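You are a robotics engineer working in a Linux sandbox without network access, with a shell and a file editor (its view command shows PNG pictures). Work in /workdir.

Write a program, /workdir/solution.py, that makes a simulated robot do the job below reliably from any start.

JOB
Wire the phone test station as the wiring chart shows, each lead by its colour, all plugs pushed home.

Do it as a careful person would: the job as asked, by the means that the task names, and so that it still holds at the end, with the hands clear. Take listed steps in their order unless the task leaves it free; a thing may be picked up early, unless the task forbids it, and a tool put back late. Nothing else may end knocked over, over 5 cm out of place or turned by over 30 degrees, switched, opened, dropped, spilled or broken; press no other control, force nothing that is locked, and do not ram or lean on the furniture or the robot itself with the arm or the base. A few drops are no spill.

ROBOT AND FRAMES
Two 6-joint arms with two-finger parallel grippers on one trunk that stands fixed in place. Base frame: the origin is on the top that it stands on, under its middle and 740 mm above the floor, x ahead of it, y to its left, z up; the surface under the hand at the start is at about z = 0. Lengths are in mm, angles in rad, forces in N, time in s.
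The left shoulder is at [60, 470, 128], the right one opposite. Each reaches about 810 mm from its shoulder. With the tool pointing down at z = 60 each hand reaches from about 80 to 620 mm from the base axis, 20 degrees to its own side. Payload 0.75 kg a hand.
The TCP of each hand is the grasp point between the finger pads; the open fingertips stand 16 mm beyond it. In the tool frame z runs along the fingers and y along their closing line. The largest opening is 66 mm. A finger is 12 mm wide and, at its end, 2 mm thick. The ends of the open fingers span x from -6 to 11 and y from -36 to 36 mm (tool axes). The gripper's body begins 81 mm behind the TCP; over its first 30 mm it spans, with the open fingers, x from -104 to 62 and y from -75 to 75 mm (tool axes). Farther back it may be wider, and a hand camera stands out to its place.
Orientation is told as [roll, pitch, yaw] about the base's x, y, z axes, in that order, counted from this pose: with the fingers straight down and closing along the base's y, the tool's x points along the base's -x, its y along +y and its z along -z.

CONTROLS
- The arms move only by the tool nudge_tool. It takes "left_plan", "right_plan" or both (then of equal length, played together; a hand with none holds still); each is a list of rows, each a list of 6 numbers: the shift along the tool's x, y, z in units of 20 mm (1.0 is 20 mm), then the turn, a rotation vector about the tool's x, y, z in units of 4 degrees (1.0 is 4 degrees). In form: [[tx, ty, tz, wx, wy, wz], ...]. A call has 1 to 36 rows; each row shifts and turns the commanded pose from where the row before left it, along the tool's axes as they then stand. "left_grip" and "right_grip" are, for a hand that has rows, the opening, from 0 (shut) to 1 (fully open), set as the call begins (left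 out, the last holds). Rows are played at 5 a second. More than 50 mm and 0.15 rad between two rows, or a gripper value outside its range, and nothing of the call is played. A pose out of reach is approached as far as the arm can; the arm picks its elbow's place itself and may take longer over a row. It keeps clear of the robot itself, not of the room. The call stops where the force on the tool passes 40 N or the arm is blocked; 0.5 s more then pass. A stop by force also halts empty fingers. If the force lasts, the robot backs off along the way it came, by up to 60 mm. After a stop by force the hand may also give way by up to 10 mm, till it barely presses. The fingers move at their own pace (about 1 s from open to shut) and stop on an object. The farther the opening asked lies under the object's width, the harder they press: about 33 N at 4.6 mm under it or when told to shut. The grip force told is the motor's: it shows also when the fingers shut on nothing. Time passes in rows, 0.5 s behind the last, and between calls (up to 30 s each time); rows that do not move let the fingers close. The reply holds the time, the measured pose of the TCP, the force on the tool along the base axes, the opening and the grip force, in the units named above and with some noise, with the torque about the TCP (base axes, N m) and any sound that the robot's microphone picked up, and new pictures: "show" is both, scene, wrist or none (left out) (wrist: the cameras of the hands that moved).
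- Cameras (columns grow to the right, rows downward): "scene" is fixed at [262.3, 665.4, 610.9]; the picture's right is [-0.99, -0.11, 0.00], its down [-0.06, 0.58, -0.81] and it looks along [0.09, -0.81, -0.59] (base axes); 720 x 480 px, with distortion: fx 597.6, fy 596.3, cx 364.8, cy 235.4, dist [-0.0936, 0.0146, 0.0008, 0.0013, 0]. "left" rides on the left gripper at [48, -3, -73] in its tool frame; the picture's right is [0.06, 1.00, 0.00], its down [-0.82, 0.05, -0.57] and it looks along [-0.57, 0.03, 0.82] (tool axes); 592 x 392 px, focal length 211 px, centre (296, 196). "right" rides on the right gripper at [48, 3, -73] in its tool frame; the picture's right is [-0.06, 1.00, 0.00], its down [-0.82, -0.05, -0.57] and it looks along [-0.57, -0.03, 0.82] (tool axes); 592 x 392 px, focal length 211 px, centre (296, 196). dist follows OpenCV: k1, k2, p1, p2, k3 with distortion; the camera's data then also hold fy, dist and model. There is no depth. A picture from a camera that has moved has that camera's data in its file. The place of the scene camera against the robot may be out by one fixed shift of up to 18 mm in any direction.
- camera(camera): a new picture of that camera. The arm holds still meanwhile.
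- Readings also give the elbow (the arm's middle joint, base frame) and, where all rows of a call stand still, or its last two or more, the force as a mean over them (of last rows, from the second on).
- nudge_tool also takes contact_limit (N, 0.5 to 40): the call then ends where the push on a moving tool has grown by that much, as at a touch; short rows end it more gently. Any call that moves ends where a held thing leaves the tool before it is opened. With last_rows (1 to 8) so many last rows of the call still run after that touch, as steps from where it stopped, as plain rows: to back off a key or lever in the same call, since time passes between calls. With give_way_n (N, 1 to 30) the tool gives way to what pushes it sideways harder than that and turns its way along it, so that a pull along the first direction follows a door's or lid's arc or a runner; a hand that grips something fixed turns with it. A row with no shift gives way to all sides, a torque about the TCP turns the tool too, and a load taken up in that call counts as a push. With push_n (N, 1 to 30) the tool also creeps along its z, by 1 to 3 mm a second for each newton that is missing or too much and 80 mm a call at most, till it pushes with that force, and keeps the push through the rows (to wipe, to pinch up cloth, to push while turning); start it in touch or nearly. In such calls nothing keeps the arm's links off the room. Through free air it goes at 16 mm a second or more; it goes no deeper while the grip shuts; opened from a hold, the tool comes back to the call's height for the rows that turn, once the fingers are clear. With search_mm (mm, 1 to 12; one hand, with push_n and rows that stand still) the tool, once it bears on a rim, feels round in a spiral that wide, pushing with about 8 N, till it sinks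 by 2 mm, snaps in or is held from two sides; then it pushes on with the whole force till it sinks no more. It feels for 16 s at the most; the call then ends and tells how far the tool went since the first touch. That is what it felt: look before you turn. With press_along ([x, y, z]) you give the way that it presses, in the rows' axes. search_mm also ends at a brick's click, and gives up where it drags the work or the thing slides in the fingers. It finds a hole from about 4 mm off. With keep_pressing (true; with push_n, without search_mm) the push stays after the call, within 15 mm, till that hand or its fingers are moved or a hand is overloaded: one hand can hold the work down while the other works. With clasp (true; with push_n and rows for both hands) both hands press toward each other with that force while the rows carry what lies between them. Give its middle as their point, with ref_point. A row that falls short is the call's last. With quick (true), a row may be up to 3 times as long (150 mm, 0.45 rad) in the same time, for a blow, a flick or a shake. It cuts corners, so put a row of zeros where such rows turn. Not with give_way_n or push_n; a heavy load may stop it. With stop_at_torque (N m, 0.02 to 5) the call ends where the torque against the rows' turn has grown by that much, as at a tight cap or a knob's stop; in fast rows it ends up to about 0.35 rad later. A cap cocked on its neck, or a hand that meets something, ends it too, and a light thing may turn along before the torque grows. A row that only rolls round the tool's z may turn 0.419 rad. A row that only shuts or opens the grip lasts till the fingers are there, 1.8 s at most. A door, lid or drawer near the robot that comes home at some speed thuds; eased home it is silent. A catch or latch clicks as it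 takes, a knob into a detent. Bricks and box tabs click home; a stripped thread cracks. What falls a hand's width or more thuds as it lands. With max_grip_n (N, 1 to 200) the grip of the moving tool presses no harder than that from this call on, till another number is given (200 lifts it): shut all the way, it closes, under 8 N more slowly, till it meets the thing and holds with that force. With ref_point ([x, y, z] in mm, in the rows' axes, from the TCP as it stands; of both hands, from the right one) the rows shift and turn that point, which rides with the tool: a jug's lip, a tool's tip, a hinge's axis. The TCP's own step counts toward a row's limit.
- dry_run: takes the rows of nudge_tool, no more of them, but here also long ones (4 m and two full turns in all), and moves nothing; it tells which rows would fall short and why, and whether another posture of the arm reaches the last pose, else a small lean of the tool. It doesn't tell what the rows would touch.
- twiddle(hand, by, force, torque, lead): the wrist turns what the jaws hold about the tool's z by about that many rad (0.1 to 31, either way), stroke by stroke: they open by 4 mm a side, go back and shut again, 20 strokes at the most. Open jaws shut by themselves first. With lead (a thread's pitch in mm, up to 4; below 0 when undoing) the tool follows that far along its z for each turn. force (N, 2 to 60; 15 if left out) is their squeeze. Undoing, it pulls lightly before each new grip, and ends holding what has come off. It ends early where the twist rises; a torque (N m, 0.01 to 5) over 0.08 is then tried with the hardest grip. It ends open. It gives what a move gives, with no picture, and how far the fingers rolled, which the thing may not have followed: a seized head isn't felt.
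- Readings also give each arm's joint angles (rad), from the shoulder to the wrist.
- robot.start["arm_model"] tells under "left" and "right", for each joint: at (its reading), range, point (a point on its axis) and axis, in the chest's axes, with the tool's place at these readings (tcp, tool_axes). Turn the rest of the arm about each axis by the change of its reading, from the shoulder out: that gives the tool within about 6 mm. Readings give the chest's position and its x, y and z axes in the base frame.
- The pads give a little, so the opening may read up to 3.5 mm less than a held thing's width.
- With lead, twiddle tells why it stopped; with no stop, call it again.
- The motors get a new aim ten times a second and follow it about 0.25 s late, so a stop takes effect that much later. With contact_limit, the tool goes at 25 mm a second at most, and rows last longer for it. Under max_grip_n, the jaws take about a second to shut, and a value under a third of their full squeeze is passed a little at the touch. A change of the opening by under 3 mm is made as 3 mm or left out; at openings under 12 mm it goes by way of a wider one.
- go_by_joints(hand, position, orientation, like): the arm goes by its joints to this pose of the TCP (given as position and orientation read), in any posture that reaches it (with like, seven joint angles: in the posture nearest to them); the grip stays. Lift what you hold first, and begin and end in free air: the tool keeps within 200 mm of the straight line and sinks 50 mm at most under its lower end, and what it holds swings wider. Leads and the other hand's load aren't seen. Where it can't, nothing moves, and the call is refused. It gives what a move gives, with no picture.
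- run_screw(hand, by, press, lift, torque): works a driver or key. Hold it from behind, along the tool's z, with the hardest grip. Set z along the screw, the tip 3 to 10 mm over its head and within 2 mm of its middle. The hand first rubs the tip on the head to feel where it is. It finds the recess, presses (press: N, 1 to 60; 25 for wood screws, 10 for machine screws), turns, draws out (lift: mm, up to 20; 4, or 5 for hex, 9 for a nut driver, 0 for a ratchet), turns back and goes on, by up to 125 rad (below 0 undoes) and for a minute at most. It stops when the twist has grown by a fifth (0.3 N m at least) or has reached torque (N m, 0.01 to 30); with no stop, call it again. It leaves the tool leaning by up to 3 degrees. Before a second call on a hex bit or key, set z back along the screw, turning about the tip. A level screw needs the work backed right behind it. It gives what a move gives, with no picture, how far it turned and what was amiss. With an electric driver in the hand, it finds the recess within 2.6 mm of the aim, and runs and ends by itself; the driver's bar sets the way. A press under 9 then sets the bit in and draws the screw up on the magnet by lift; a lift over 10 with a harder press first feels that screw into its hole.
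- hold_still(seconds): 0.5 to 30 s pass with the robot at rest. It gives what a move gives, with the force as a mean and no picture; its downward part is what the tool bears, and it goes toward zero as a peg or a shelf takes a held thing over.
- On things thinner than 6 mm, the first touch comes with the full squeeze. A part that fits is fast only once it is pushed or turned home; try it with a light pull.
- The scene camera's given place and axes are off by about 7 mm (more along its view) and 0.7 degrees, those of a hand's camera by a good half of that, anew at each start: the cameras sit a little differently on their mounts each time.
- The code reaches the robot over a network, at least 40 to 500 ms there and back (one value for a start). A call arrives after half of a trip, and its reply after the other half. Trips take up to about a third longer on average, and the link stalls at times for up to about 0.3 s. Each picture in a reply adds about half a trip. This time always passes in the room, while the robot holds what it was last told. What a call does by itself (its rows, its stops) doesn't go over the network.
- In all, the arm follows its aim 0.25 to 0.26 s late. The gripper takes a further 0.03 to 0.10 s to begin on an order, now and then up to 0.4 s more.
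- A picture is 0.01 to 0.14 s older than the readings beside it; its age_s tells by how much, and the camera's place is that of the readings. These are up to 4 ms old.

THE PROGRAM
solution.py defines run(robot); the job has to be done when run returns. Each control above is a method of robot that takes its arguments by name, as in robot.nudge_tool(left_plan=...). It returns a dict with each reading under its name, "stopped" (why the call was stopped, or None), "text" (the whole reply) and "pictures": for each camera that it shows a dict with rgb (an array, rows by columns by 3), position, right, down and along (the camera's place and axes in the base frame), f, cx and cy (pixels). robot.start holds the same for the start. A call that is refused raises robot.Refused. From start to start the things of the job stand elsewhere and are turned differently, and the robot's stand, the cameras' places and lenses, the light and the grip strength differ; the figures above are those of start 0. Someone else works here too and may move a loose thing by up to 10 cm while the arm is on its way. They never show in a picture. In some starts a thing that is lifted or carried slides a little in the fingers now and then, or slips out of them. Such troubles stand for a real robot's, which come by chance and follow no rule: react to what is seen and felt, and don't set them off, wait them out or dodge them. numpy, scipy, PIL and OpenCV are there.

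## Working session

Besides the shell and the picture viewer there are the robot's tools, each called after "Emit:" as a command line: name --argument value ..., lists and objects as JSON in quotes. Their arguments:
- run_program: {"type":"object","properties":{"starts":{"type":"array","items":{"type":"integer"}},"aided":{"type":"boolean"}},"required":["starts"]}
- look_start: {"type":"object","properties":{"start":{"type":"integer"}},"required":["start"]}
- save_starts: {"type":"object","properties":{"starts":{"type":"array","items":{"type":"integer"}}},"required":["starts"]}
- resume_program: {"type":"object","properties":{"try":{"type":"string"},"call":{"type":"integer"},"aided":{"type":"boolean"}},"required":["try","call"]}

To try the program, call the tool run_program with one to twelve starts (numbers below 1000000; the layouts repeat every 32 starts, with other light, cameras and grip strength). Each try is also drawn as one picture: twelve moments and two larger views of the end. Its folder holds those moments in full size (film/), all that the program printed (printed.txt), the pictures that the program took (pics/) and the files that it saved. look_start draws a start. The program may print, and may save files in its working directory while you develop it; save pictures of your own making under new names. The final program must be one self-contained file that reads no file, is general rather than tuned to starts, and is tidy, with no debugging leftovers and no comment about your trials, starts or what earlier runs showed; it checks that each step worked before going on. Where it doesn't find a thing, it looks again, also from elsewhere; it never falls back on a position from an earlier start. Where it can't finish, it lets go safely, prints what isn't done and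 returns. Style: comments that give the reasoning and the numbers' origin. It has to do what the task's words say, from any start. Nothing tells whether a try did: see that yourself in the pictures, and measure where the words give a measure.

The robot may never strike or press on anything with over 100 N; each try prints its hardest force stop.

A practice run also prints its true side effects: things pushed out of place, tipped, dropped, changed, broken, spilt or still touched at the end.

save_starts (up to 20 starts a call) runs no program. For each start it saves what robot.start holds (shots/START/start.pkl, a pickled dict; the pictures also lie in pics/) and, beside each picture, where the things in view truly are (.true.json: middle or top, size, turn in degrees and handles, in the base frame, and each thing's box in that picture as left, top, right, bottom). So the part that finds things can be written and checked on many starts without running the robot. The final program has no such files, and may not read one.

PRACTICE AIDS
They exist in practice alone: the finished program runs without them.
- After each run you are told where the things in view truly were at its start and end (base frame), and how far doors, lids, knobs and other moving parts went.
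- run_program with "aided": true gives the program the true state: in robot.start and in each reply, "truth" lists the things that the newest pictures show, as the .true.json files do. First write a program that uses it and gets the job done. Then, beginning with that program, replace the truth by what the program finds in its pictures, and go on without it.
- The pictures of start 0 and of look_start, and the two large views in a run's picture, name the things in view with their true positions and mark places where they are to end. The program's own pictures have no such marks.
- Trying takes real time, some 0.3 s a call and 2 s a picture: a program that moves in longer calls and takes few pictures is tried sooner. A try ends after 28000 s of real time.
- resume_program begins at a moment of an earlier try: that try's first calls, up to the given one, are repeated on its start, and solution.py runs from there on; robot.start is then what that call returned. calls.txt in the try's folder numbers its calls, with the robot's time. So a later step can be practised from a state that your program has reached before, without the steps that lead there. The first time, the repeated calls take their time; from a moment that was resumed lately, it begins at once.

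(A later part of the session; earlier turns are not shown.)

```bash
cd /workdir; cat src/a_arm.py src/c_hand.py src/g_rig.py
```

```text
import copy
import itertools

import cv2
import numpy as np
from scipy.spatial.transform import Rotation

# ---------------------------------------------------------------- geometry

FINGERS_DOWN = np.diag([-1.0, 1.0, -1.0])   # the tool's axes at orientation [0, 0, 0]


def turn(vector):
    return cv2.Rodrigues(np.asarray(vector, float))[0]


def turn_vector(matrix):
    return Rotation.from_matrix(matrix).as_rotvec()


def about_z(angle):
    return turn([0, 0, angle])


def tool_axes(heading, lean):
    """Fingers that close level, across `heading`, and point `lean` rad ahead of straight down."""
    return about_z(heading) @ turn([0, -lean, 0]) @ FINGERS_DOWN


def frame(axes, origin):
    pose = np.eye(4)
    pose[:3, :3], pose[:3, 3] = axes, origin
    return pose


def invert(pose):
    return frame(pose[:3, :3].T, -pose[:3, :3].T @ pose[:3, 3])


def apply(pose, points):
    return np.asarray(points, float) @ pose[:3, :3].T + pose[:3, 3]


def shifted(pose, shift):
    return frame(pose[:3, :3], pose[:3, 3] + shift)


def along(distance):
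    return shifted(np.eye(4), (distance, 0, 0))


def lattice(*ranges):
    """All points whose coordinates come from these ranges, as a list."""
    return np.stack(np.meshgrid(*ranges, indexing="ij"), -1).reshape(-1, len(ranges)).astype(float)


def gap(a, b):
    """Shift and turn, in base axes, that take pose a to pose b."""
    return np.r_[b[:3, 3] - a[:3, 3], turn_vector(b[:3, :3] @ a[:3, :3].T)]


def moved(pose, step):
    return frame(turn(step[3:]) @ pose[:3, :3], pose[:3, 3] + step[:3])


# ---------------------------------------------------------------- arms

class Arm:
    """One arm, moved in the frame of its own readings.

    Each joint is a soft spring with dry friction: it sags, and stops a nearly fixed angle short
    of its aim. So every aim is put that far beyond the goal, joint by joint, and the sag is
    learnt from where the joints come to rest.
    """

    JOINTS = [0, 1, 3, 4, 5, 6]     # the third of the seven listed joints is fixed
    FRICTION = np.array([4.5, 9.0, 7.5, 2.5, 2.0, 3.5]) / 1000      # half the dead band measured at each joint
    STIFFNESS = np.array([75, 250, 200, 50, 100, 25])               # N m per rad, from pushes on a device

    def __init__(self, robot, side):
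        self.robot, self.side = robot, side
        model = robot.start["arm_model"][side]
        chest = np.array(robot.start["chest position"])
        self.q0 = np.array(model["at"])[self.JOINTS]
        self.limits = np.array(model["range"])[self.JOINTS]
        self.points = np.array(model["point"])[self.JOINTS] + chest
        self.axes = np.array(model["axis"])[self.JOINTS]
        self.axes /= np.linalg.norm(self.axes, axis=1)[:, None]
        self.tool0 = frame(Rotation.from_matrix(np.transpose(model["tool_axes"])).as_matrix(),
                           np.array(model["tcp"]) + chest)
        self.sag = np.zeros(6)
        self.heard = ""
        self.read(robot.start)
        self.aim = self.pose

    def read(self, reply):
        self.reply = reply
        axes = Rotation.from_euler("xyz", reply[self.side + "_orientation"]).as_matrix()
        self.pose = frame(axes @ FINGERS_DOWN, reply[self.side + "_position"])
        # The pose is told more finely than the joint angles, so these are worked out from it.
        told = np.array(reply[self.side + "_joint angles"])[self.JOINTS]
        self.q = self.inverse(self.pose, told)
        if self.q is None:
            self.q = told
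        self.opening = reply[self.side + "_gripper_width"]
        self.force = np.array(reply.get(self.side + "_mean force") or reply[self.side + "_contact_force"])
        self.halted = reply["stopped"] or next((key for key in reply if "out of reach" in key), None)
        self.heard += str(reply.get("heard", ""))

    def forward(self, q):
        """The tool's pose and its Jacobian (shift, turn) at joint angles q."""
        link = np.eye(4)
        axes, points = np.empty((6, 3)), np.empty((6, 3))
        for j in range(6):
            axes[j], points[j] = link[:3, :3] @ self.axes[j], apply(link, self.points[j])
            spin = turn(self.axes[j] * (q[j] - self.q0[j]))
            link = link @ frame(spin, self.points[j] - spin @ self.points[j])
        tool = link @ self.tool0
        return tool, np.vstack([np.cross(axes, tool[:3, 3] - points).T, axes.T])

    def inverse(self, pose, q):
        """Joint angles near q for this pose, or None where it is out of reach."""
        q = np.array(q, float)
        for _ in range(40):
            tool, jacobian = self.forward(q)
            step = np.linalg.lstsq(jacobian, gap(tool, pose), rcond=None)[0]
            size = np.abs(step).max()
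            q += step * min(1.0, 0.3 / max(size, 1e-9))
            if size < 1e-5:
                return q
        return None

    def rows(self, poses):
        """nudge_tool rows that lead the aim through these poses."""
        rows = []
        for pose in poses:
            step = invert(self.aim) @ pose
            shift, spin = step[:3, 3], turn_vector(step[:3, :3])
            parts = int(max(np.linalg.norm(shift) / 49, np.linalg.norm(spin) / 0.147)) + 1
            for k in range(parts):
                rows.append([float(v) for v in np.r_[turn(-spin * k / parts) @ shift / 20,
                                                     np.degrees(spin) / 4] / parts])
            self.aim = pose
        return rows

    def plan(self, goals, pace):
        """Aims for straight lines through the goals, and the way each joint turns at the end."""
        aims, pose, q, way = [], self.pose, self.q, np.zeros(6)
        for goal in goals:
            step = gap(pose, goal)
            count = int(max(np.linalg.norm(step[:3]) / pace, np.linalg.norm(step[3:]) / 0.1)) + 1
            for k in range(1, count + 1):
                ahead = self.inverse(moved(pose, step * k / count), q)
                way = np.where(np.abs(ahead - q) > 0.0006, np.sign(ahead - q), way)
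                # Where the wrist has to swing far for a short step, it gets more rows for that.
                for q in np.linspace(q, ahead, int(np.abs(ahead - q).max() / 0.2) + 2)[1:]:
                    aims.append(self.forward(q + self.sag + way * self.FRICTION)[0])
            pose = goal
        return aims, q, way

    def play(self, aims, grip=None, **options):
        rows = self.rows(aims)
        if grip is not None:
            options[self.side + "_grip"] = min(1.0, grip / 66.0)
        for first in range(0, len(rows), 36):
            last = first + 36 >= len(rows)
            given = options if last else {k: v for k, v in options.items() if k != "show"}
            self.read(self.robot.nudge_tool(**{self.side + "_plan": rows[first:first + 36]}, **given))
            if self.halted:
                # A stop sets the aim to where the arm is; out of reach, it stays where the arm could get.
                self.aim = self.pose if self.reply["stopped"] else self.forward(self.q + self.sag)[0]
                break

    def move(self, *goals, pace=30.0, free=True, **options):
        """Goes through the goals. Where nothing is in the way, the sag is learnt."""
        before = self.q
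        aims, goal, way = self.plan(goals, pace)
        self.play(aims + aims[-1:], **options)
        if free and not self.halted and np.linalg.norm(self.force) < 6:
            short = goal - self.q
            if np.abs(short).max() < 0.05:
                # A joint that hasn't stirred tells something only if it should have.
                telling = ((self.q - before) * way > 0.002) | (short * way > 0)
                self.sag = np.clip(self.sag + 0.7 * short * telling, -0.05, 0.05)

    def pressing(self, aim, force):
        """`aim`, changed so that the tool pushes with this force (base axes) on what holds it still.
        The joints give so unequally that an aim put straight ahead would push far to one side."""
        torques = self.forward(self.q)[1][:3].T @ force / 1000
        return self.forward(self.inverse(aim, self.q) + torques / self.STIFFNESS)[0]

    def relax(self):
        """Takes the load off the joints, so that the tool stays where it is when it comes free."""
        step = gap(self.aim, self.forward(self.q + self.sag)[0])
        self.play([moved(self.aim, step * share) for share in (0.25, 0.5, 0.75, 1, 1)])


# ---------------------------------------------------------------- hands

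# A finger's outline in the tool's frame, y counted outward from half the opening. These corners
# were triangulated from hand camera pictures at several openings, with the tip set 16 mm out.
FINGER_ROOT, TIP_FAR, TIP_NEAR, FINGER_BACK = np.array(
    [[-17.7, 4.9, -40.0], [1.2, 0.0, 14.0], [11.0, 0.6, 16.0], [17.8, 17.7, -20.0]])


def gripper_points(opening):
    """Points on the fingers, the camera and the gripper's body, in the tool's frame."""
    finger = np.vstack([np.linspace((11, 2, 16), (18, 18, -20), 4), np.linspace((1, 2, 14), (-18, 8, -40), 5), (30, 35, -50)])
    points = np.vstack([finger + Y * opening / 2,
                        [[72, 25, -62], [35, 25, -55], [62, 75, -81], [-20, 75, -81], [-104, 75, -81], [-104, 0, -81]]])
    return np.vstack([points, points * [1, -1, 1]])


class Hand(Arm):
    """An arm with its camera."""

    def __init__(self, robot, side):
        super().__init__(robot, side)
        self.sign = 1 if side == "left" else -1
        picture = robot.start["pictures"][side]
        axes = np.transpose([picture["right"], picture["down"], picture["along"]])
        self.mount = invert(self.pose) @ frame(Rotation.from_matrix(axes).as_matrix(), picture["position"])

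    def finger(self, s):
        corners = np.array([FINGER_ROOT, TIP_FAR, TIP_NEAR, FINGER_BACK])
        return (corners + [0, self.opening / 2, 0]) * [1, s, 1]

    def view(self, margin=2):
        """The newest picture, with the part that the gripper covers marked."""
        picture = self.reply["pictures"][self.side]
        height, width = picture["rgb"].shape[:2]
        covered = np.zeros((height, width), np.uint8)
        for s in (-1, 1):
            seen = apply(invert(self.mount), self.finger(s))
            root, far, near, back = [picture["cx"], picture["cy"]] + picture["f"] * seen[:, :2] / seen[:, 2:] - 0.5
            up = (root - far) / np.linalg.norm(root - far)
            out = (back - near) / np.linalg.norm(back - near)
            # Some 35 pixels beyond the tip the finger's carriage takes over from its back.
            knee = near + out * 110
            outline = [far + up * 600, far, near, knee, knee + [s * 600, 0], knee + [s * 600, 600]]
            cv2.fillPoly(covered, [np.int32(np.round(np.array(outline) * 16))], 1, shift=4)
        covered[[0, -1]], covered[:, [0, -1]] = 1, 1
        covered = cv2.dilate(covered, np.ones((2 * margin + 1,) * 2, np.uint8))
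        return View(picture, (1 - covered).astype(np.float32))

    def finger_points(self):
        """Points on the fingers' outline, the outline's run there, and a way that is outward."""
        points, runs, outs = [], [], []
        for s in (-1, 1):
            root, far, near, back = self.finger(s)
            for a, b, count, out in ((far, root, 14, (-s, 0)), (near, far, 4, (-s, 0)),
                                     (near, (near + back) / 2, 10, (0, -1))):
                points += list(np.linspace(a, b, count + 2)[1:-1])
                runs += [(b - a) / np.linalg.norm(b - a)] * count
                outs += [out] * count
        return np.array(points), np.array(runs), np.array(outs)

    def find_mount(self):
        """Fits the camera's place to the fingers' outline: it is told up to 8 mm wrong."""
        picture = self.reply["pictures"][self.side]
        view = View(picture, np.pad(np.ones(np.subtract(picture["rgb"].shape[:2], 2), np.float32), 1))
        points, runs, outs = self.finger_points()
        seen = apply(invert(self.mount), points)
        run = view.project(seen + 0.1 * runs @ self.mount[:3, :3]) - view.project(seen)
        normals = run[:, ::-1] * [1, -1] / np.linalg.norm(run, axis=1)[:, None]
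        normals *= np.sign(np.sum(normals * outs, 1))[:, None]
        steps = np.arange(-12, 12.1, 1.0)
        shifts = np.stack(np.meshgrid(steps, steps, steps), -1).reshape(-1, 1, 3)
        pixels = view.project(seen + shifts)
        grey = np.minimum(view.rgb.mean(2), 0.7)
        contrast = view.sample(pixels + 2 * normals, grey) - view.sample(pixels - 2 * normals, grey)
        shift = shifts[contrast.sum(1).argmax(), 0]
        for reach in (4, 3, 2, 2):
            targets, found = view.find_edges(view.project(seen + shift), normals,
                                             np.tile(DARK, (len(seen), 1)), reach, 0.08)
            off, slope = view.misfit(seen + shift, targets, normals)
            weights = found * robust(off, reach / 2)
            shift = shift - np.linalg.solve(slope.T * weights @ slope + 0.01 * np.eye(3), slope.T * weights @ off)
        share = np.mean(found & (np.abs(off) < 0.8))
        if share > 0.6:
            self.mount = shifted(self.mount, -self.mount[:3, :3] @ shift)
        return share


# ---------------------------------------------------------------- moving and looking

class Setback(Exception):
    """A step didn't work, and may be tried again."""


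def heading_of(tool):
    return np.arctan2(-tool[0, 1], tool[1, 1])


class Rig:
    """Both hands, moved by their true poses. Only one at a time is out over the bench."""

    def __init__(self, robot):
        self.robot = robot
        self.hands = [Hand(robot, side) for side in ("left", "right")]
        self.world = World(self.hands)
        self.busy = None

    def posture(self, hand, pose):
        """The joint readings for a true pose of the tool, or None where the arm can't well take it."""
        wrist, shoulder = apply(pose, (0, 0, -200)), hand.points[1]
        # Upper arm and forearm are 606 mm together, and folded tightly the arm meets its own base.
        # The trunk is a pole of 45 mm radius at the origin.
        reach = wrist[:2] - shoulder[:2]
        nearest = shoulder[:2] + reach * np.clip(-shoulder[:2] @ reach / (reach @ reach), 0, 1)
        if not 190 < np.linalg.norm(wrist - shoulder) < 585 or np.linalg.norm(nearest) < 110:
            return None
        bearing = np.arctan2(reach[1], reach[0])
        roll = (heading_of(pose) - bearing + np.pi) % (2 * np.pi) - np.pi
        q = self.world.reading(hand, pose, np.array([-hand.sign * bearing, 0.2, 1.5, 0, 1.3, hand.sign * roll]))
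        if q is None or np.any(q < hand.limits[:, 0] + 0.08) or np.any(q > hand.limits[:, 1] - 0.08) or q[4] < 0.3:
            return None
        return q

    def clear(self, pose, opening):
        """Whether the gripper keeps off the devices and the trunk, and its body off the bench."""
        points = apply(pose, gripper_points(opening))
        for name, place in self.world.devices().items():
            local = apply(invert(place), points)
            if np.all((local > DEVICES[name].low - 2) & (local < DEVICES[name].high + 2), 1).any():
                return False
        body = gripper_points(opening)[:, 2] < -45
        return np.linalg.norm(points[:, :2], axis=1).min() > 70 and points[body, 2].min() > 10

    def reaches(self, hand, opening, *poses):
        return all(self.posture(hand, pose) is not None and self.clear(pose, opening) for pose in poses)

    def passable(self, hand, poses):
        pose, q = self.world.tool(hand), hand.q
        low, high = hand.limits[:, 0] + 0.03, hand.limits[:, 1] - 0.03
        low[4] = 0.2        # near 0 the wrist's first and last joint line up
        low, high = np.minimum(low, q - 0.02), np.maximum(high, q + 0.02)
        for goal in poses:
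            step = gap(pose, goal)
            count = int(max(np.linalg.norm(step[:3]) / 40, np.linalg.norm(step[3:]) / 0.2)) + 1
            for k in range(1, count + 1):
                q = self.world.reading(hand, moved(pose, step * k / count), q)
                if q is None or np.any(q < low) or np.any(q > high):
                    return False
            pose = goal
        return True

    def go(self, hand, *poses, **options):
        """Moves the tool straight through true poses."""
        if not self.passable(hand, poses):
            raise Setback("the arm can't get there")
        goals, q = [], hand.q
        for pose in poses:
            q = self.world.reading(hand, pose, q)
            goals.append(hand.forward(q)[0])
        hand.move(*goals, **options)
        if hand.halted:
            raise Setback(hand.halted)

    def settle(self, hand, pose, within, **options):
        """Goes to a pose, and again while friction leaves the tool too far to the side of it."""
        for _ in range(3):
            self.go(hand, pose, **options)
            if np.linalg.norm(gap(self.world.tool(hand), pose)[:2]) < within:
                break

    def travel(self, hand, goal, height=110.0, **options):
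        """Up, over and down to a pose, turning the way round that the wrist allows."""
        self.call(hand)
        here = self.world.tool(hand)
        ends = [shifted(pose, Z * max(0, height - pose[2, 3])) for pose in (here, goal)]
        spin = (heading_of(goal) - heading_of(here) + np.pi) % (2 * np.pi) - np.pi
        middle = (ends[0][:3, 3] + ends[1][:3, 3]) / 2
        routes = [[]] + [[frame(tool_axes(heading_of(here) + total / 2, 0.15), middle + Y * hand.sign * aside)]
                         for total in (spin, spin - np.sign(spin) * 2 * np.pi) for aside in (0, 50, 120)]
        for route in routes:
            poses = [ends[0], *route, ends[1], goal]
            if self.passable(hand, poses):
                return self.go(hand, *poses, **options)
        # Close to a joint's end no straight line will do, and the joints are turned evenly instead.
        for end in (ends[1], frame(tool_axes(0, 0.3), (260, 200 * hand.sign, 220))):
            q = self.posture(hand, end)
            poses = [] if q is None else [self.world.tool(hand, between) for between in np.linspace(hand.q, q, 16)[1:]]
            if poses and all(self.clear(pose, hand.opening) and pose[2, 3] > min(here[2, 3] - 5, 80) for pose in poses) \
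                    and self.passable(hand, poses + [ends[1], goal]):
                return self.go(hand, *poses, ends[1], goal, **options)
        raise Setback("the arm can't get there")

    def call(self, hand):
        """Makes room for a hand: the other one goes to its own side."""
        other = self.busy
        if other not in (None, hand):
            self.travel(other, frame(tool_axes(0, 0.1), (290, 420 * other.sign, 220)), pace=45)
        self.busy = hand

    def view(self, hand):
        if hand.side not in (hand.reply.get("pictures") or {}):
            hand.read(self.robot.camera(camera=hand.side))
        return hand.view()

    def look(self, hand):
        """Brings the map up to date with the hand's picture, and gives what it shows."""
        view = self.view(hand)
        self.world.observe(hand, view)
        return Sight(view, self.world.camera(hand), self.world.devices())

    def look_down(self, spot, hands):
        """Looks at a spot from as nearly above it as one of these hands can. Where that isn't
        possible, it looks from behind: most cables run that way, so their height misleads least."""
        for asides in ((0, 35), (70, 110, 160)):
            for hand in hands:
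                for aside in asides:
                    for lean, ahead in ((-0.3, -15), (-0.55, 30), (-0.1, -45), (0.1, -75), (0.3, -110), (-0.7, 70)):
                        axes, eye = tool_axes(0, lean), np.array([spot[0] + ahead, spot[1] + aside * hand.sign, 180])
                        pose = frame(axes, eye - axes @ hand.mount[:3, 3])
                        if eye[0] < self.world.state[0] - 15 and self.reaches(hand, 66, pose):
                            self.travel(hand, pose, pace=45, grip=66, show="wrist")
                            return self.look(hand)
        return None

    def survey(self):
        """Each hand finds its camera's mount over the bare bench, and then the station."""
        for hand in self.hands[::-1]:
            for x, y in ((190, 170), (170, 100), (220, 260)):
                self.travel(hand, frame(tool_axes(0, -0.35), (x, y * hand.sign, 175)), pace=45, grip=66, show="wrist")
                if hand.find_mount() > 0.6:
                    break
            for x, y, z, lean in ((260, 130, 290, 0.55), (300, 80, 300, 0.45), (220, 160, 300, 0.6)):
                self.travel(hand, frame(tool_axes(0, lean), (x, y * hand.sign, z)), pace=45, show="wrist")
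                if self.world.survey(hand, hand.view()):
                    break
            else:
                raise Setback("the station isn't to be seen")
        return True
```

```bash
cd /workdir; cat src/e_plugs.py src/f_sockets.py dev.py
```

```text
# ---------------------------------------------------------------- plugs and cables

RELIEF, CABLE = 10.0, 3.5       # the strain relief's length and the cable's thickness


class Kind:
    """A size of plug. Its frame: the middle of the body's front, x along the nose, z up."""

    def __init__(self, name, length, width, height, nose, nose_size):
        self.name, self.length, self.width, self.height, self.nose = name, length, width, height, nose
        self.low, self.high = np.array([-length, -width / 2, -height / 2]), np.array([0, width / 2, height / 2])
        # Corner points of the body, less its rounding, and of the strain relief.
        ring = np.array([[0, np.cos(a), np.sin(a)] for a in np.arange(12) * np.pi / 6])
        self.parts = [np.vstack([lattice(*zip(self.low + cut, self.high - cut)) for cut in 0.8 * (1 - np.eye(3))]),
                      np.vstack([3.25 * ring - length * X, 2.25 * ring - (length + RELIEF) * X])]
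        self.nose_corners = lattice((0, nose), *[(-half, half) for half in np.array(nose_size) / 2])

    def edges(self, colour):
        """The body's edges and those of the strain relief, which tapers from 6.5 to 4.5 mm."""
        parts = [box_edges(self.low, self.high, 1.2, colour, (8, 6, 2))]
        for back, radius in ((3, 2.95), (5, 2.75), (7, 2.55), (9, 2.35)):
            spot = (-self.length - back, 0, 0)
            parts += [edge(spot, spot, a, b, radius, colour, 1) for a in (Y, -Y) for b in (Z, -Z)]
        return np.vstack(parts)


WIDE, NARROW = Kind("wide", 24, 16.5, 9, 9, (12, 4.5)), Kind("narrow", 23, 12, 8, 7, (8.3, 2.6))
LEADS = {"yellow": YELLOW, "black": DARK, "red": RED, "blue": BLUE}
PLUG_EDGES = {(colour, kind): kind.edges(LEADS[colour]) for colour in LEADS for kind in (WIDE, NARROW)}


class Plug:
    def __init__(self, colour, kind, pose, merit=1.0):
        self.colour, self.kind, self.pose, self.merit = colour, kind, pose, merit

    @property
    def middle(self):
        return apply(self.pose, (-self.kind.length / 2, 0, 0))

    @property
    def heading(self):
        return np.arctan2(self.pose[1, 0], self.pose[0, 0])

    @property
    def foot(self):
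        """A level frame under the body's front."""
        depth = np.abs(self.pose[2, 1:3]) @ self.kind.high[1:]
        return frame(about_z(self.heading), (*self.pose[:2, 3], self.middle[2] - depth))

    @property
    def level(self):
        """The axes of its foot, in its own axes."""
        return self.pose[:3, :3].T @ about_z(self.heading)

    @property
    def pitch(self):
        """By how much its tail is raised."""
        return -np.arcsin(self.pose[2, 0])

    def lying(self, pitch, roll):
        """The plug on the same spot of the bench, as its cable may hold it: tail raised, and rolled."""
        axes = about_z(self.heading) @ turn(Y * pitch) @ turn(X * roll)
        lowest = (np.vstack([self.kind.nose_corners, self.kind.parts[0]]) @ axes[2]).min()
        return self.at(frame(axes, (*(self.middle + axes[:, 0] * self.kind.length / 2)[:2], -lowest)))

    def at(self, pose, merit=1.0):
        return Plug(self.colour, self.kind, pose, merit)

    def outline(self, view, pose):
        """The outline at this pose in the camera's frame, less what the plug itself covers."""
        edges, kind = PLUG_EDGES[self.colour, self.kind], self.kind
        rows, points, pixels, normals = view.outline(edges, pose)
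        eye = invert(pose)[:3, 3]
        beyond = points + 60 * (points - eye) / np.linalg.norm(points - eye, axis=1)[:, None]
        relief = edges[rows, 9] > 2
        clear = np.where(relief, ~hidden(beyond, eye, kind.low - 0.8, kind.high + 0.8),
                         ~hidden(beyond, eye, np.array([-kind.length - 40, -3.6, -3.6]),
                                 np.array([-kind.length, 3.6, 3.6])))
        return points[clear], pixels[clear], normals[clear]


def likeness(rgb, colour):
    """From 0 to 1, how much each pixel has a lead's colour."""
    red, green, blue = np.moveaxis(rgb, -1, 0)
    top = rgb.max(-1)
    if colour == "black":
        return np.clip((0.68 - top) / 0.3, 0, 1) * np.clip(2 - 5 * (top - rgb.min(-1)) / (top + 0.15), 0, 1)
    lead = {"yellow": np.minimum(red, green) - blue, "red": red - np.maximum(green, blue),
            "blue": blue - np.maximum(red, green)}[colour]
    return np.clip((lead / (top + 0.15) - 0.08) / 0.27, 0, 1)


def disc(size):
    return cv2.getStructuringElement(cv2.MORPH_ELLIPSE, (size, size))


class Sight:
    """What a picture shows of the leads, given the camera's pose."""

    def __init__(self, view, camera, devices):
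        self.view, self.camera, self.into = view, camera, invert(camera)
        self.like = {colour: np.float32(likeness(view.rgb, colour)) for colour in LEADS}
        rays = np.c_[(lattice(*(np.arange(0, n, 2) for n in view.size)) - view.centre) / view.f,
                     np.ones(view.size.prod() // 4)] @ camera[:3, :3].T
        bench = rays[:, 2] < -0.1
        ground = camera[:3, 3] + rays * (camera[2, 3] / np.maximum(-rays[:, 2], 0.1))[:, None]
        for name, pose in devices.items():
            bench &= ~hidden(apply(invert(pose), ground), apply(invert(pose), camera[:3, 3]),
                             DEVICES[name].low * [1, 1, 0] - 3, DEVICES[name].high + 3)
        self.bench = view.free * np.kron(bench.reshape(view.size // 2).T, np.ones((2, 2), np.float32))
        # Shadows and the mat are dark too, but broader than any plug.
        black = self.like["black"] - cv2.morphologyEx(self.like["black"] * self.bench, cv2.MORPH_OPEN, np.ones((41, 41)))
        self.slim = {colour: like * self.bench for colour, like in {**self.like, "black": black}.items()}
        self.leads = {**self.slim, "black": 2 * self.slim["black"] - 1}

    def pixels(self, points):
        return self.view.project(apply(self.into, points))

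    def read(self, image, points):
        return self.view.sample(self.pixels(points), image)

    def foreign(self, colour):
        """Where other leads lie on the bench."""
        others = np.max([like for other, like in self.leads.items() if other != colour], 0)
        return np.uint8((others > 0.5) & (others > self.like[colour]))

    def past_others(self, colour):
        """The picture less what other leads cover, with their blurred rims."""
        return self.view.without(cv2.dilate(cv2.morphologyEx(self.foreign(colour), cv2.MORPH_OPEN, disc(3)), disc(3)))

    def slide(self, view, plug, shifts):
        """Slides the outline by these shifts in the plug's axes, to where it best parts the
        lead's colour from the rest."""
        local, like = self.into @ plug.pose, self.like[plug.colour]
        points, _, normals = plug.outline(view, local)
        pixels = view.project(apply(local, points + shifts[:, None]))
        step = max(1.3, 1.5 * view.f / max(local[2, 3], 20)) * normals
        contrast = (view.sample(pixels - step, like) - view.sample(pixels + step, like)) * view.sees(pixels)
        score = contrast.sum(1) / max(len(points), 1)
        return plug.at(plug.pose @ shifted(np.eye(4), shifts[score.argmax()]), score.max())

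    def fit(self, view, plug, doubt, reaches=(3, 2, 2), first=None):
        """Fits a plug's pose to its edges, beginning at `first`. The rows of `doubt` are the
        ways in which it may be off, in its own axes. The merit is the share of edges that fit."""
        known, start = np.linalg.inv(doubt.T @ doubt), self.into @ plug.pose
        change = np.zeros(6) if first is None else gap(np.eye(4), invert(plug.pose) @ first.pose)
        for reach in reaches:
            points, pixels, normals = plug.outline(view, start @ moved(np.eye(4), change))
            visible = view.sees(pixels)
            if visible.sum() < 6:
                return plug.at(plug.pose, 0.0)
            targets, found = view.find_edges(pixels, normals, np.tile(LEADS[plug.colour], (len(points), 1)), reach, 0.04)
            for scale in (reach, reach / 2):
                now = start @ moved(np.eye(4), change)
                off, slope = view.misfit(apply(now, points), targets, normals)
                slope = slope @ now[:3, :3]
                slope = np.c_[slope, np.cross(points, slope)]
                weights = found * robust(off, scale) / 0.6 ** 2
                change = change - np.linalg.solve(known + slope.T * weights @ slope, known @ change + slope.T * weights @ off)
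        return plug.at(plug.pose @ moved(np.eye(4), change), np.sum(found & (np.abs(off) < 0.9)) / visible.sum())

    def judge(self, view, plug):
        """From 0 to 1: colour inside the outline, none outside it, and a cable that leaves at the back."""
        local, like = self.into @ plug.pose, self.like[plug.colour]
        points, pixels, normals = plug.outline(view, local)
        step = max(1.3, 1.2 * view.f / max(local[2, 3], 20)) * normals
        seen = view.sees(pixels + step)
        if len(seen) == 0 or seen.mean() < 0.35 or self.view.sees(pixels + step).mean() < 0.55:
            return plug.at(plug.pose, 0.0)
        contrast = (view.sample(pixels - step, like) - view.sample(pixels + step, like))[seen].mean()
        fan = np.radians(np.arange(-40, 41, 8))[:, None, None]
        cable = (-plug.kind.length - RELIEF, 0, -1.5) + np.array([3, 7, 11, 15])[:, None] * (np.sin(fan) * Y - np.cos(fan) * X)
        cable = view.project(apply(local, cable @ turn(X * -np.arctan2(*plug.pose[2, 1:3])).T))
        tail = np.where(view.sees(cable), view.sample(cable, like), 0.5).mean(1).max()
        return plug.at(plug.pose, contrast * (0.6 + 0.4 * min(1.0, tail / 0.6)) * (1 + plug.merit) / 2
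                       * min(1.0, 0.65 + 0.5 * seen.mean()))

    def find(self, colour, sought=None):
        """The plugs of one colour that lie on the bench within 300 mm of the camera, best first.
        If no other kind than `sought` is to be expected, it is also looked for on its side."""
        view = self.past_others(colour)
        eye, steps = self.camera[:3, 3], np.arange(-270, 270, 1.5)
        grid = lattice(eye[0] + steps, eye[1] + steps, [6]).reshape(len(steps), -1, 3)
        near = np.linalg.norm(grid - eye, axis=-1) < 300
        flat = np.float32(self.read(self.slim[colour], grid) * near)
        covered = self.read(self.view.free - view.free, grid)
        flat = np.maximum(flat, np.minimum(cv2.morphologyEx(flat, cv2.MORPH_CLOSE, disc(9)), covered))
        # A body fills a 7 mm square, which no cable does, but not much of a 45 mm square.
        thick = cv2.GaussianBlur(cv2.erode(flat, np.ones((5, 5))), (0, 0), 3) - cv2.blur(flat, (31, 31)) * 0.6
        peaks = np.argwhere((thick > 0.05) & (thick >= cv2.dilate(thick, np.ones((15, 15)))))
        shifts, doubt = lattice(np.arange(-8, 8.1, 2), np.arange(-4.5, 4.6, 1.5), [0]), np.diag([5, 5, 0.3, 0.03, 0.02, 0.3])
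        plugs = []
        self.dbg = flat, thick, peaks  # DEV
        for i, j in sorted(peaks, key=lambda peak: -thick[tuple(peak)])[:12]:
            trials = []
            for kind, roll in [(WIDE, 0), (NARROW, 0)] + [(sought, np.pi / 2)] * (sought is not None):
                plug = Plug(colour, kind, along(kind.length / 2)).lying(0, roll)
                slid = [self.slide(view, plug.at(frame(about_z(heading), (*grid[i, j, :2], 0)) @ plug.pose), shifts @ plug.level.T)
                        for heading in np.radians(np.arange(0, 360, 10))]
                best = int(np.argmax([plug.merit for plug in slid]))
                opposite = max((slid[(best + k) % 36] for k in (17, 18, 19)), key=lambda plug: plug.merit)
                fits = [self.judge(view, self.fit(view, one, doubt @ np.kron(np.eye(2), plug.level.T))) for one in (slid[best], opposite)]
                trials.append(max(fits, key=lambda plug: plug.merit))
                trials[-1].merit -= 0.05 * roll
            # Where another lead hides one side, the picture doesn't tell the kind, and both are kept.
            plugs += [plug for plug in trials if plug.merit > max(trial.merit for trial in trials) - 0.1]
        return sorted(plugs, key=lambda plug: -plug.merit)

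    def track(self, plug, reach, height, tilt=0.04):
        """Finds a plug again within `reach` of where it was seen; `height` and `tilt` are the doubts in those."""
        view, steps = self.past_others(plug.colour), np.arange(-reach, reach + 0.1, 1.0)
        slid = self.slide(view, plug, lattice(steps, steps, [0]) @ plug.level.T)
        doubt = np.diag([3, 3, height, tilt * 1.3, tilt * 0.7, 0.08]) @ np.kron(np.eye(2), plug.level.T)
        return self.judge(view, self.fit(view, slid, doubt, (4, 3, 2, 2)))

    def from_behind(self, plug):
        """Finds a plug again in a slanting view, which also shows whether it lies flat."""
        best = self.track(plug, 14, 0.3)
        if best.merit < 0.7 and plug.foot[2, 3] < 20:
            tilted = max((self.track(plug.lying(pitch, roll), 14, 0.3, 0.15)
                          for pitch in (0, 0.25, 0.5) for roll in (0, -0.7, 0.7, np.pi / 2)), key=lambda plug: plug.merit)
            if tilted.merit > best.merit + 0.15:
                return tilted
        return best

    def in_socket(self, plug):
        """Finds a plug that is home at this pose, or stands out from there by up to its nose's length.
        A tug from the side may have left it some 10 degrees askew."""
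        view, shifts = self.past_others(plug.colour), lattice(np.arange(-plug.kind.nose - 1, 1.1, 0.5), (-1, 0, 1), [0])
        slid = max((self.slide(view, plug.at(plug.pose @ frame(about_z(yaw), (0, 0, 0))), shifts)
                    for yaw in np.linspace(-0.2, 0.2, 5)), key=lambda plug: plug.merit)
        return self.judge(view, self.fit(view, slid, np.diag([2, 1, 0.2, 0.02, 0.02, 0.05])))

    def share(self, plug):
        """How much of the place of a plug's top has its colour, as far as other leads leave it bare."""
        kind, view = plug.kind, self.past_others(plug.colour)
        top = lattice(np.arange(-kind.length, -3), np.arange(2, kind.width - 1) - kind.width / 2, [kind.height / 2])
        pixels = self.pixels(apply(plug.pose, top))
        seen = view.sees(pixels)
        return view.sample(pixels, self.like[plug.colour])[seen].mean() if seen.mean() > 0.3 else None

    def between_pads(self, plug):
        """Fits a held plug, first by its silhouette and then by its edges. The pads let it shift
        along them and pitch, and its stiff cable may have lifted its tail by 20 degrees."""
        local, kind = self.into @ plug.pose, plug.kind
        corner = np.int32(self.view.project(apply(local, (-14, 0, 0)))) - 50
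        window = np.s_[corner[1]:corner[1] + 100, corner[0]:corner[0] + 100]
        # Black shows only against the bench.
        view = self.past_others(plug.colour).without(1 - self.bench if plug.colour == "black" else 0 * self.bench)
        evidence = ((2 * self.like[plug.colour] - 1) * view.free)[window]
        # The cable goes on where the strain relief ends, so a stripe as wide as it tells nothing.
        stripe = self.view.project(apply(local, lattice((-14, -45), (-2, 2), [0]))) - corner
        cv2.fillConvexPoly(evidence, cv2.convexHull(np.int32(np.round(stripe))), 0)
        evidence = cv2.resize(evidence, None, fx=4, fy=4)
        # The picture tells only the shift across the line of sight. It is shared out between
        # x and z by how unsure each is, about 2 and 1 mm.
        across = np.cross(apply(invert(plug.pose), self.camera[:3, 3]) + 10 * X, Y)
        across /= np.linalg.norm(across)
        shift = across * [4, 0, 1]
        ways = np.array([np.r_[shift / (shift @ across), 0, 0, 0], np.r_[0, 0, -4, 0, 1, 0] * 0.07])

        def score(change, dark_nose):
            shape = np.zeros(evidence.shape, np.uint8)
            for part, mark in zip([kind.nose_corners, *kind.parts], (2, 1, 1)):
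                pixels = self.view.project(apply(local @ moved(np.eye(4), change), part)) - corner
                cv2.fillConvexPoly(shape, cv2.convexHull(np.int32(np.round(4 * pixels + 1.5))), mark)
            total = evidence[shape == 1].sum() + dark_nose * np.maximum(evidence[shape == 2], 0).sum()
            return total / 16 - 2 * np.sum((change[[0, 2, 4]] / [2, 1.2, 0.2]) ** 2)

        doubt, fits = np.vstack([ways, np.diag([0.05, 0.4, 0.05, 0.01, 0.001, 0.015])]), []
        # The metal nose is bright or dark with what it mirrors, so it may pass for black.
        for dark_nose in {False, plug.colour == "black"}:
            best = max(lattice(np.arange(-7, 7.1), np.arange(-7, 9)) @ ways, key=lambda change: score(change, dark_nose))
            for step in (0.4, 0.15):
                best = max(best + lattice(*[np.arange(-2, 3) * step] * 2) @ ways, key=lambda change: score(change, dark_nose))
            fits.append(self.fit(view, plug.at(plug.pose @ moved(np.eye(4), best)), doubt, (2, 2)))
        return max(fits[::-1], key=lambda plug: plug.merit)

    def trail(self, plug, count=40):
        """Follows the plug's cable over the bench in steps of 4 mm, as far as it shows."""
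        own = np.where(self.bench > 0, np.maximum(self.like[plug.colour], 0.4 * self.foreign(plug.colour)), 0.4)
        own = cv2.GaussianBlur(np.float32(own), (0, 0), 1.2)
        paths = np.array([[[*apply(plug.pose, (2 - plug.kind.length - RELIEF, 0, 0))[:2], 2.5]]])
        headings, totals, bends = np.array([plug.heading + np.pi]), np.zeros(1), np.linspace(-0.3, 0.3, 7)
        for _ in range(count):
            headings = (headings[:, None] + bends).ravel()
            paths = np.repeat(paths, len(bends), 0)
            ends = paths[:, -1] + 4 * np.c_[np.cos(headings), np.sin(headings), 0 * headings]
            totals = (totals[:, None] - 4 * bends ** 2).ravel() + self.read(own, ends)
            order = np.argsort(-totals)
            # Of paths that have come to the same place and heading, only the best goes on.
            _, firsts = np.unique(np.round(np.c_[ends[:, :2] / 0.7, headings / 0.1])[order], axis=0, return_index=True)
            best = order[np.sort(firsts)[:120]]
            paths, headings, totals = np.concatenate([paths, ends[:, None]], 1)[best], headings[best], totals[best]
        lost = np.flatnonzero(np.convolve(self.read(own, paths[0]) < 0.25, np.ones(2), "valid") > 1)
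        return paths[0][:max(2, lost[0])] if len(lost) else paths[0]

    def crossings(self, upper, lower):
        """The spots where one lead lies on another, and so cuts the other's streak in two."""
        strongest = np.max([*self.slim.values(), 0.6 + 0 * self.bench], 0)
        top = np.uint8(self.slim[upper] >= strongest)
        # A plug hides what merely lies beside it, so only the cable counts.
        _, blobs, sizes, _ = cv2.connectedComponentsWithStats(top & 1 - cv2.dilate(cv2.erode(top, disc(9)), disc(17)))
        cable = (blobs > 0) & (sizes[blobs, 4] > 60)
        count, pieces, sizes, _ = cv2.connectedComponentsWithStats(np.uint8(self.slim[lower] >= strongest))
        # Pieces that both keep close to the upper lead may be that one's shadow.
        away = np.bincount(pieces[(cv2.dilate(top, disc(15)) == 0) & (self.slim[lower] > 0.85)], minlength=count) > 30
        distances = {k: cv2.distanceTransform(np.uint8(pieces != k), cv2.DIST_L2, 3) for k in range(1, count) if sizes[k, 4] > 25}
        spots = []
        for one, other in itertools.combinations(distances, 2):
            if away[one] or away[other]:
                span = np.where(cable, np.maximum(distances[one], distances[other]), np.inf)
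                pixel = np.unravel_index(span.argmin(), span.shape)[::-1]
                ray = self.camera[:3, :3] @ np.r_[(pixel - self.view.centre) / self.view.f, 1]
                way = ray * (CABLE - self.camera[2, 3]) / ray[2]
                if span.min() < 13 and np.linalg.norm(way) < 260:
                    spots.append(self.camera[:3, 3] + way)
        return spots

    def clutter(self, plug=None, trail=None):
        """Where the picture shows any lead, less this plug and the first stretch of its cable."""
        if plug is None:
            return np.float32(np.max(list(self.leads.values()), 0) > 0.5)
        kind, own = plug.kind, np.zeros(self.bench.shape, np.uint8)
        for front, back, half in ((kind.nose + 1.5, 0, kind.width / 2), (1.5, -kind.length - 1.5, kind.width / 2 + 1.5),
                                  (0, -kind.length - RELIEF - 2, 5)):
            corners = apply(plug.pose, lattice((front, back), (-half, half), (-kind.height / 2, kind.height / 2)))
            cv2.fillConvexPoly(own, cv2.convexHull(np.int32(np.round(self.pixels(corners)))), 1)
        for start, end, depth in zip(trail, trail[1:], apply(self.into, trail)[:, 2]):
            ends = np.int32(np.round(self.pixels(np.array([start, end]))))
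            cv2.line(own, *map(tuple, ends.tolist()), 1, int(2 * CABLE * self.view.f / max(depth, 40)) + 1)
        foreign = self.foreign(plug.colour)
        if plug.colour != "black":
            # The plug's own nose and shadow are dark, but they don't reach on beyond it as a black cable does.
            black = np.uint8(self.leads["black"] > 0.5)
            count, labels = cv2.connectedComponents(black)
            stray = np.bincount(labels[(own == 0) & (black > 0)], minlength=count) < 40
            foreign[stray[labels] & (black > 0)] = 0
        return np.float32((foreign > 0) | (self.leads[plug.colour] > 0.5) & (own == 0))


# ---------------------------------------------------------------- sockets

class Socket:
    """A socket 40 mm over the bench. Its frame: the middle of the mouth, x inward, z up."""

    MOUTHS = {WIDE: (13.6, 6.0), NARROW: (9.5, 3.8)}      # inside a bright rim 0.7 mm wide

    def __init__(self, name, device, offset, kind, proud=0.0):
        self.name, self.kind = name, kind
        self.place = frame(np.eye(3), (-proud, DEVICES[device].place + offset, 40.0))

    def find(self, view, camera, pose, reach=6.0):
        """The pixel where the picture shows rim and hole, within `reach` of this pose, or None."""
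        grain, margin = 0.2, 2.4
        half = np.array(self.MOUTHS[self.kind]) / 2
        local = invert(camera) @ pose
        cells, spare = np.int32((half + margin) / grain), int(reach / grain)
        y, z = np.meshgrid(*(np.arange(-n - spare, n + spare + 1) * grain for n in cells), indexing="ij")
        pixels = view.project(apply(local, np.stack([0 * y, y, z], -1)))
        patch, covered = view.sample(pixels), np.float32(~view.sees(pixels))
        # The picture is blurred by most of a pixel, which is more along the foreshortened way.
        blur = [0.7 / np.linalg.norm(np.diff(pixels, axis=axis), axis=-1).mean() for axis in (1, 0)]
        inner = np.s_[spare:-spare, spare:-spare]
        hole, outer = (cv2.GaussianBlur(np.float32(np.clip((half[0] + rim - np.abs(y[inner])) / grain + 0.5, 0, 1)
                                                   * np.clip((half[1] + rim - np.abs(z[inner])) / grain + 0.5, 0, 1)),
                                        (0, 0), blur[0], sigmaY=blur[1]) for rim in (0, 0.7))
        shapes = np.array([hole, outer - hole])
        shapes -= shapes.mean((1, 2), keepdims=True)
        ones = np.ones_like(hole)
        sums = np.array([[cv2.matchTemplate(plane, shape, cv2.TM_CCORR) for plane in cv2.split(patch)] for shape in shapes])
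        levels = np.einsum("ab,bcij->acij", np.linalg.inv(np.einsum("aij,bij->ab", shapes, shapes)), sums)
        explained = np.sum(levels * sums, (0, 1))
        total = sum(cv2.matchTemplate(plane ** 2, ones, cv2.TM_CCORR)
                    - cv2.matchTemplate(plane, ones, cv2.TM_CCORR) ** 2 / ones.size for plane in cv2.split(patch))
        score = explained / (total + 1e-4 * ones.size) * (np.sum(levels[1] - levels[0], 0) > 0)
        i, j = np.unravel_index(score.argmax(), score.shape)
        self.score = score[i, j]  # DEV
        if score[i, j] < 0.45 or not (0 < i < 2 * spare and 0 < j < 2 * spare) \
                or cv2.matchTemplate(covered, ones, cv2.TM_CCORR)[i, j] > 0.05 * ones.size:
            return None
        fine = [0.5 * (a - c) / (a - 2 * b + c) for a, b, c in (score[i - 1:i + 2, j], score[i, j - 1:j + 2])]
        self.moved = (np.array([i, j]) - spare + fine) * grain  # DEV
        return view.project(apply(local, np.r_[0, np.array([i, j]) - spare + fine] * grain))


SOCKETS = {socket.name: socket for socket in (
    Socket("battery reader LINK", "reader", 0, NARROW),
    Socket("computer READER", "computer", 28, WIDE),
    Socket("computer PHONE", "computer", -28, WIDE),
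    Socket("green phone", "green phone", 0, NARROW),
    Socket("pink phone", "pink phone", 0, NARROW),
    Socket("meter OUT", "meter", 24, WIDE),
    Socket("meter IN", "meter", -24, NARROW),
    Socket("charger POWER", "charger", 0, WIDE, 0.8))}


# ---- development only
import pickle as _pk, time as _tm, traceback as _tb
np.set_printoptions(suppress=True, precision=1, linewidth=220)
_nf = None
def note(*w):
    global _nf
    if _nf is None: _nf = open('notes.txt', 'w')
    print(*w, file=_nf, flush=True)
class _Rec:
    def __init__(s, r):
        s._r = r; s.start = r.start; s.Refused = r.Refused; s._f = open('log.pk', 'wb'); s.n = 0
        s._put('start', {}, r.start)
    def _put(s, n, k, o):
        o = dict(o)
        o['pictures'] = {c: {**p, 'rgb': cv2.imencode('.png', p['rgb'])[1]} for c, p in (o.get('pictures') or {}).items()}
        _pk.dump((n, k, o), s._f); s._f.flush()
    def __getattr__(s, n):
        def f(**k):
            o = getattr(s._r, n)(**k); s.n += 1; s._put(n, k, o); return o
        return f
_run = run
def run(robot):
    try: _run(_Rec(robot))
    except _Enough: print("cut short")
class _Enough(Exception): pass
_Job_init = Job.__init__
def _init(self, robot):
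    _Job_init(self, robot); robot.__dict__['job'] = self
Job.__init__ = _init
def _state(job):
    simple = lambda o: {k: copy.deepcopy(v) for k, v in o.__dict__.items() if k not in ('robot', 'reply')}
    plug = lambda p: p and (p.colour, p.kind.name, p.pose)
    return dict(world=simple(job.world), hands=[simple(h) for h in job.hands], busy=job.busy and job.busy.side, held=plug(job.held),
                seen=[plug(p) for p in job.seen.values()], home={s.name: c for s, c in job.home.items()},
                places={n: s.place for n, s in SOCKETS.items()})
def _restore(robot, d, reply):
    job = Job.__new__(Job); job.robot = robot; job.hands = []
    for h in d['hands']:
        H = Hand.__new__(Hand); H.__dict__.update(h); H.robot = robot; H.reply = reply; H.__dict__.setdefault("halted", None); job.hands.append(H)
    job.world = World(job.hands); job.world.__dict__.update(d['world'])
    plug = lambda p: p and Plug(p[0], WIDE if p[1] == 'wide' else NARROW, p[2])
    job.busy = {h.side: h for h in job.hands}.get(d['busy']); job.held = plug(d['held']); job.mirages = []; job.chance = np.random.default_rng(0)
    job.seen = {(p.colour, p.kind): p for p in map(plug, d['seen'])}; job.home = {SOCKETS[n]: c for n, c in d['home'].items()}
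    for n, p in d['places'].items(): SOCKETS[n].place = p
    return job
def _getattr(s, n):
    def f(**k):
        # the state as it stands after the last reply was worked in; only the aim is already that of this call
        if 'job' in s.__dict__:
            st = _state(s.job)
            for h, H in zip(st['hands'], s.job.hands):
                h['next_aim'] = h['aim']
                h['aim'] = getattr(H, '_aim0', h['aim']) if H.side + '_plan' in k else h['aim']
            with open('states.pk', 'ab') as g: _pk.dump((s.n, st), g)
        if s.n > 620: raise _Enough()
        o = getattr(s._r, n)(**k); s.n += 1; s._put(n, k, o); return o
    return f
_Rec.__getattr__ = _getattr
_rows = Arm.rows
def _rows2(self, poses):
    self._aim0 = self.aim
    return _rows(self, poses)
Arm.rows = _rows2
```

```bash
cd /workdir; python3 sm.py 027 12 22 | cut -c1-220; cat sm.py cx.py al.py | head -120; nproc
```

```text
== 12 | S yellow/black black/yellow shift| 31 Y>READER c0 UNLINK| S | PASS blue red -325| 58 B>IN c0 P shift| 77 B>POWER c0 +| 103 R>OUT c0 +| PASS yellow black 240| 138 Y>READER c0 P shift| 156 Y>battery c0 P shift| 216
== 22 | S yellow/blue yellow/black| PASS yellow black 368| 32 Y>READER c0 P shift| 50 Y>battery c0 P shift| PASS blue red -233| 79 B>IN c0 P shift-CABLE w0.0 !88 the fingers are 0.0 mm apart on| 91 B>IN c0 P shift-CABLE 
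import sys,glob,re,collections
# sm.py RUN [starts]: one line per pick, setbacks, odd inspections
run=int(sys.argv[1])
for d in sorted(glob.glob(f'runs/{run:03d}_start*'),key=lambda d:int(d.split('start')[1])):
    s=d.split('start')[1]
    if len(sys.argv)>2 and s not in sys.argv[2:]: continue
    out=[];pecks=0
    for l in open(d+'/notes.txt'):
        w=l.split()
        if re.match(r'\d+ (yellow|black|red|blue)',l):
            m=re.search(r'crossed (\d+)',l)
            out.append(f"\n {w[0]} {'K' if w[1]=='black' else w[1][0].upper()}>{w[3] if w[3] not in('phone','reader') else w[2]} c{m.group(1)}"+(' P' if 'PARK' in l else ' UNLINK' if 'UNLINK' in l else ''))
        elif l.startswith('sweep'): out.append('\n S '+' '.join(x for x in w if '/' in x))
        elif l.startswith('pass'): out.append('\n PASS '+' '.join(w[1:]))
        elif l.startswith('   shift grip'): out.append(' shift' + ('' if '[-10.' in l else '-CABLE'))
        elif l.startswith('   press'): out.append(' +' if 'snap' in l else ' -')
        elif l.startswith('   shut') and not(abs(float(w[2])-15.85)<.5 or abs(float(w[2])-11.4)<.5): out.append(' w'+w[2])
        elif l.startswith('SETBACK'): out.append(' !'+' '.join(w[1:9]))
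        elif l.startswith('inspect'):
            m=re.search(r'(\d\.\d+) (-?\d+\.\d) (-?\d+)',l)
            if float(m.group(1))<.6 or float(m.group(2))>1.4 or abs(int(m.group(3)))>3: out.append('\n I '+' '.join(w[1:2])+' '+(w[3] if w[3] not in('phone','reader') else w[2])+' '+m.group(0))
    t=''.join(out).split('\n')
    print('==',s,'|'.join(t))
import sys
from off import *
ims=[]
for s in map(int,sys.argv[2:]):
    R=Run(int(sys.argv[1]),s); out=[]
    for n in range(6,17):
        if n not in R.S or not R.L[n][2].get('pictures'): continue
        J,H,S=R.sight(n); t0=time.time()
        for u,l in NEIGHBOURS+[p[::-1] for p in NEIGHBOURS]:
            for p in S.crossings(u,l):
                px=np.int32(S.pixels(p)); t=f"{s}:{n} {u[:3]}/{l[:3]}"; out.append(f"{n} {u[:3]}/{l[:3]} ({p[0]:.0f},{p[1]:.0f})")
                im=np.pad(np.uint8(np.clip(S.view.rgb,0,1.3)**.8*200),((30,30),(30,30),(0,0)))[px[1]+8:px[1]+53,px[0]+8:px[0]+53]
                im=up(im,3); cv2.putText(im,t,(1,12),0,.45,(255,0,255),1); ims.append(im)
    print(s,*out,round(time.time()-t0,2),sep=' | ')
montage(ims,11,'view/a.png')
import json,glob,cv2,numpy as np
from vw import montage,lab
C={'black':(30,30,30),'yellow':(220,180,0),'blue':(30,80,230),'red':(220,30,30)}
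ims=[]
for s in range(32):
    T={}
    for f in glob.glob(f'shots/{s}/**/*.true.json',recursive=True):
        d=json.load(open(f)); d=d if isinstance(d,list) else d.get('things',d.get('truth',[]))
        for t in d: T[t['name']]=t
    im=np.full((200,330,3),245,np.uint8); P=lambda p:(int(185-p[1]*.46),int(185-p[0]*.42))
    cv2.circle(im,P((0,0)),20,(150,150,150),-1)
    for c,col in C.items():
        try: w,n=T[f'wide {c} plug'],T[f'narrow {c} plug']
        except KeyError: continue
        a,b=np.array(w['centre'][:2]),np.array(n['centre'][:2]); h=np.radians((w['yaw']+n['yaw'])/2+90); u=np.array([np.cos(h),np.sin(h)])
        r=np.linalg.norm(a-b)/2; L=(380+45-np.pi*r)/2; m=(a+b)/2-u*L; v=(a-b)/2
        pts=[a]+[m+v*np.cos(t)-u*r*np.sin(t) for t in np.linspace(0,np.pi,12)]+[b]
        cv2.polylines(im,[np.int32([P(p) for p in pts])],False,col,1,cv2.LINE_AA)
        for p,k in((a,6),(b,4)): cv2.line(im,P(p-u*10),P(p+u*18),col,k)
    cv2.putText(im,str(s),(4,18),0,.6,(200,0,200),2); ims.append(im)
montage(ims,5,'view/a.png')
2
```

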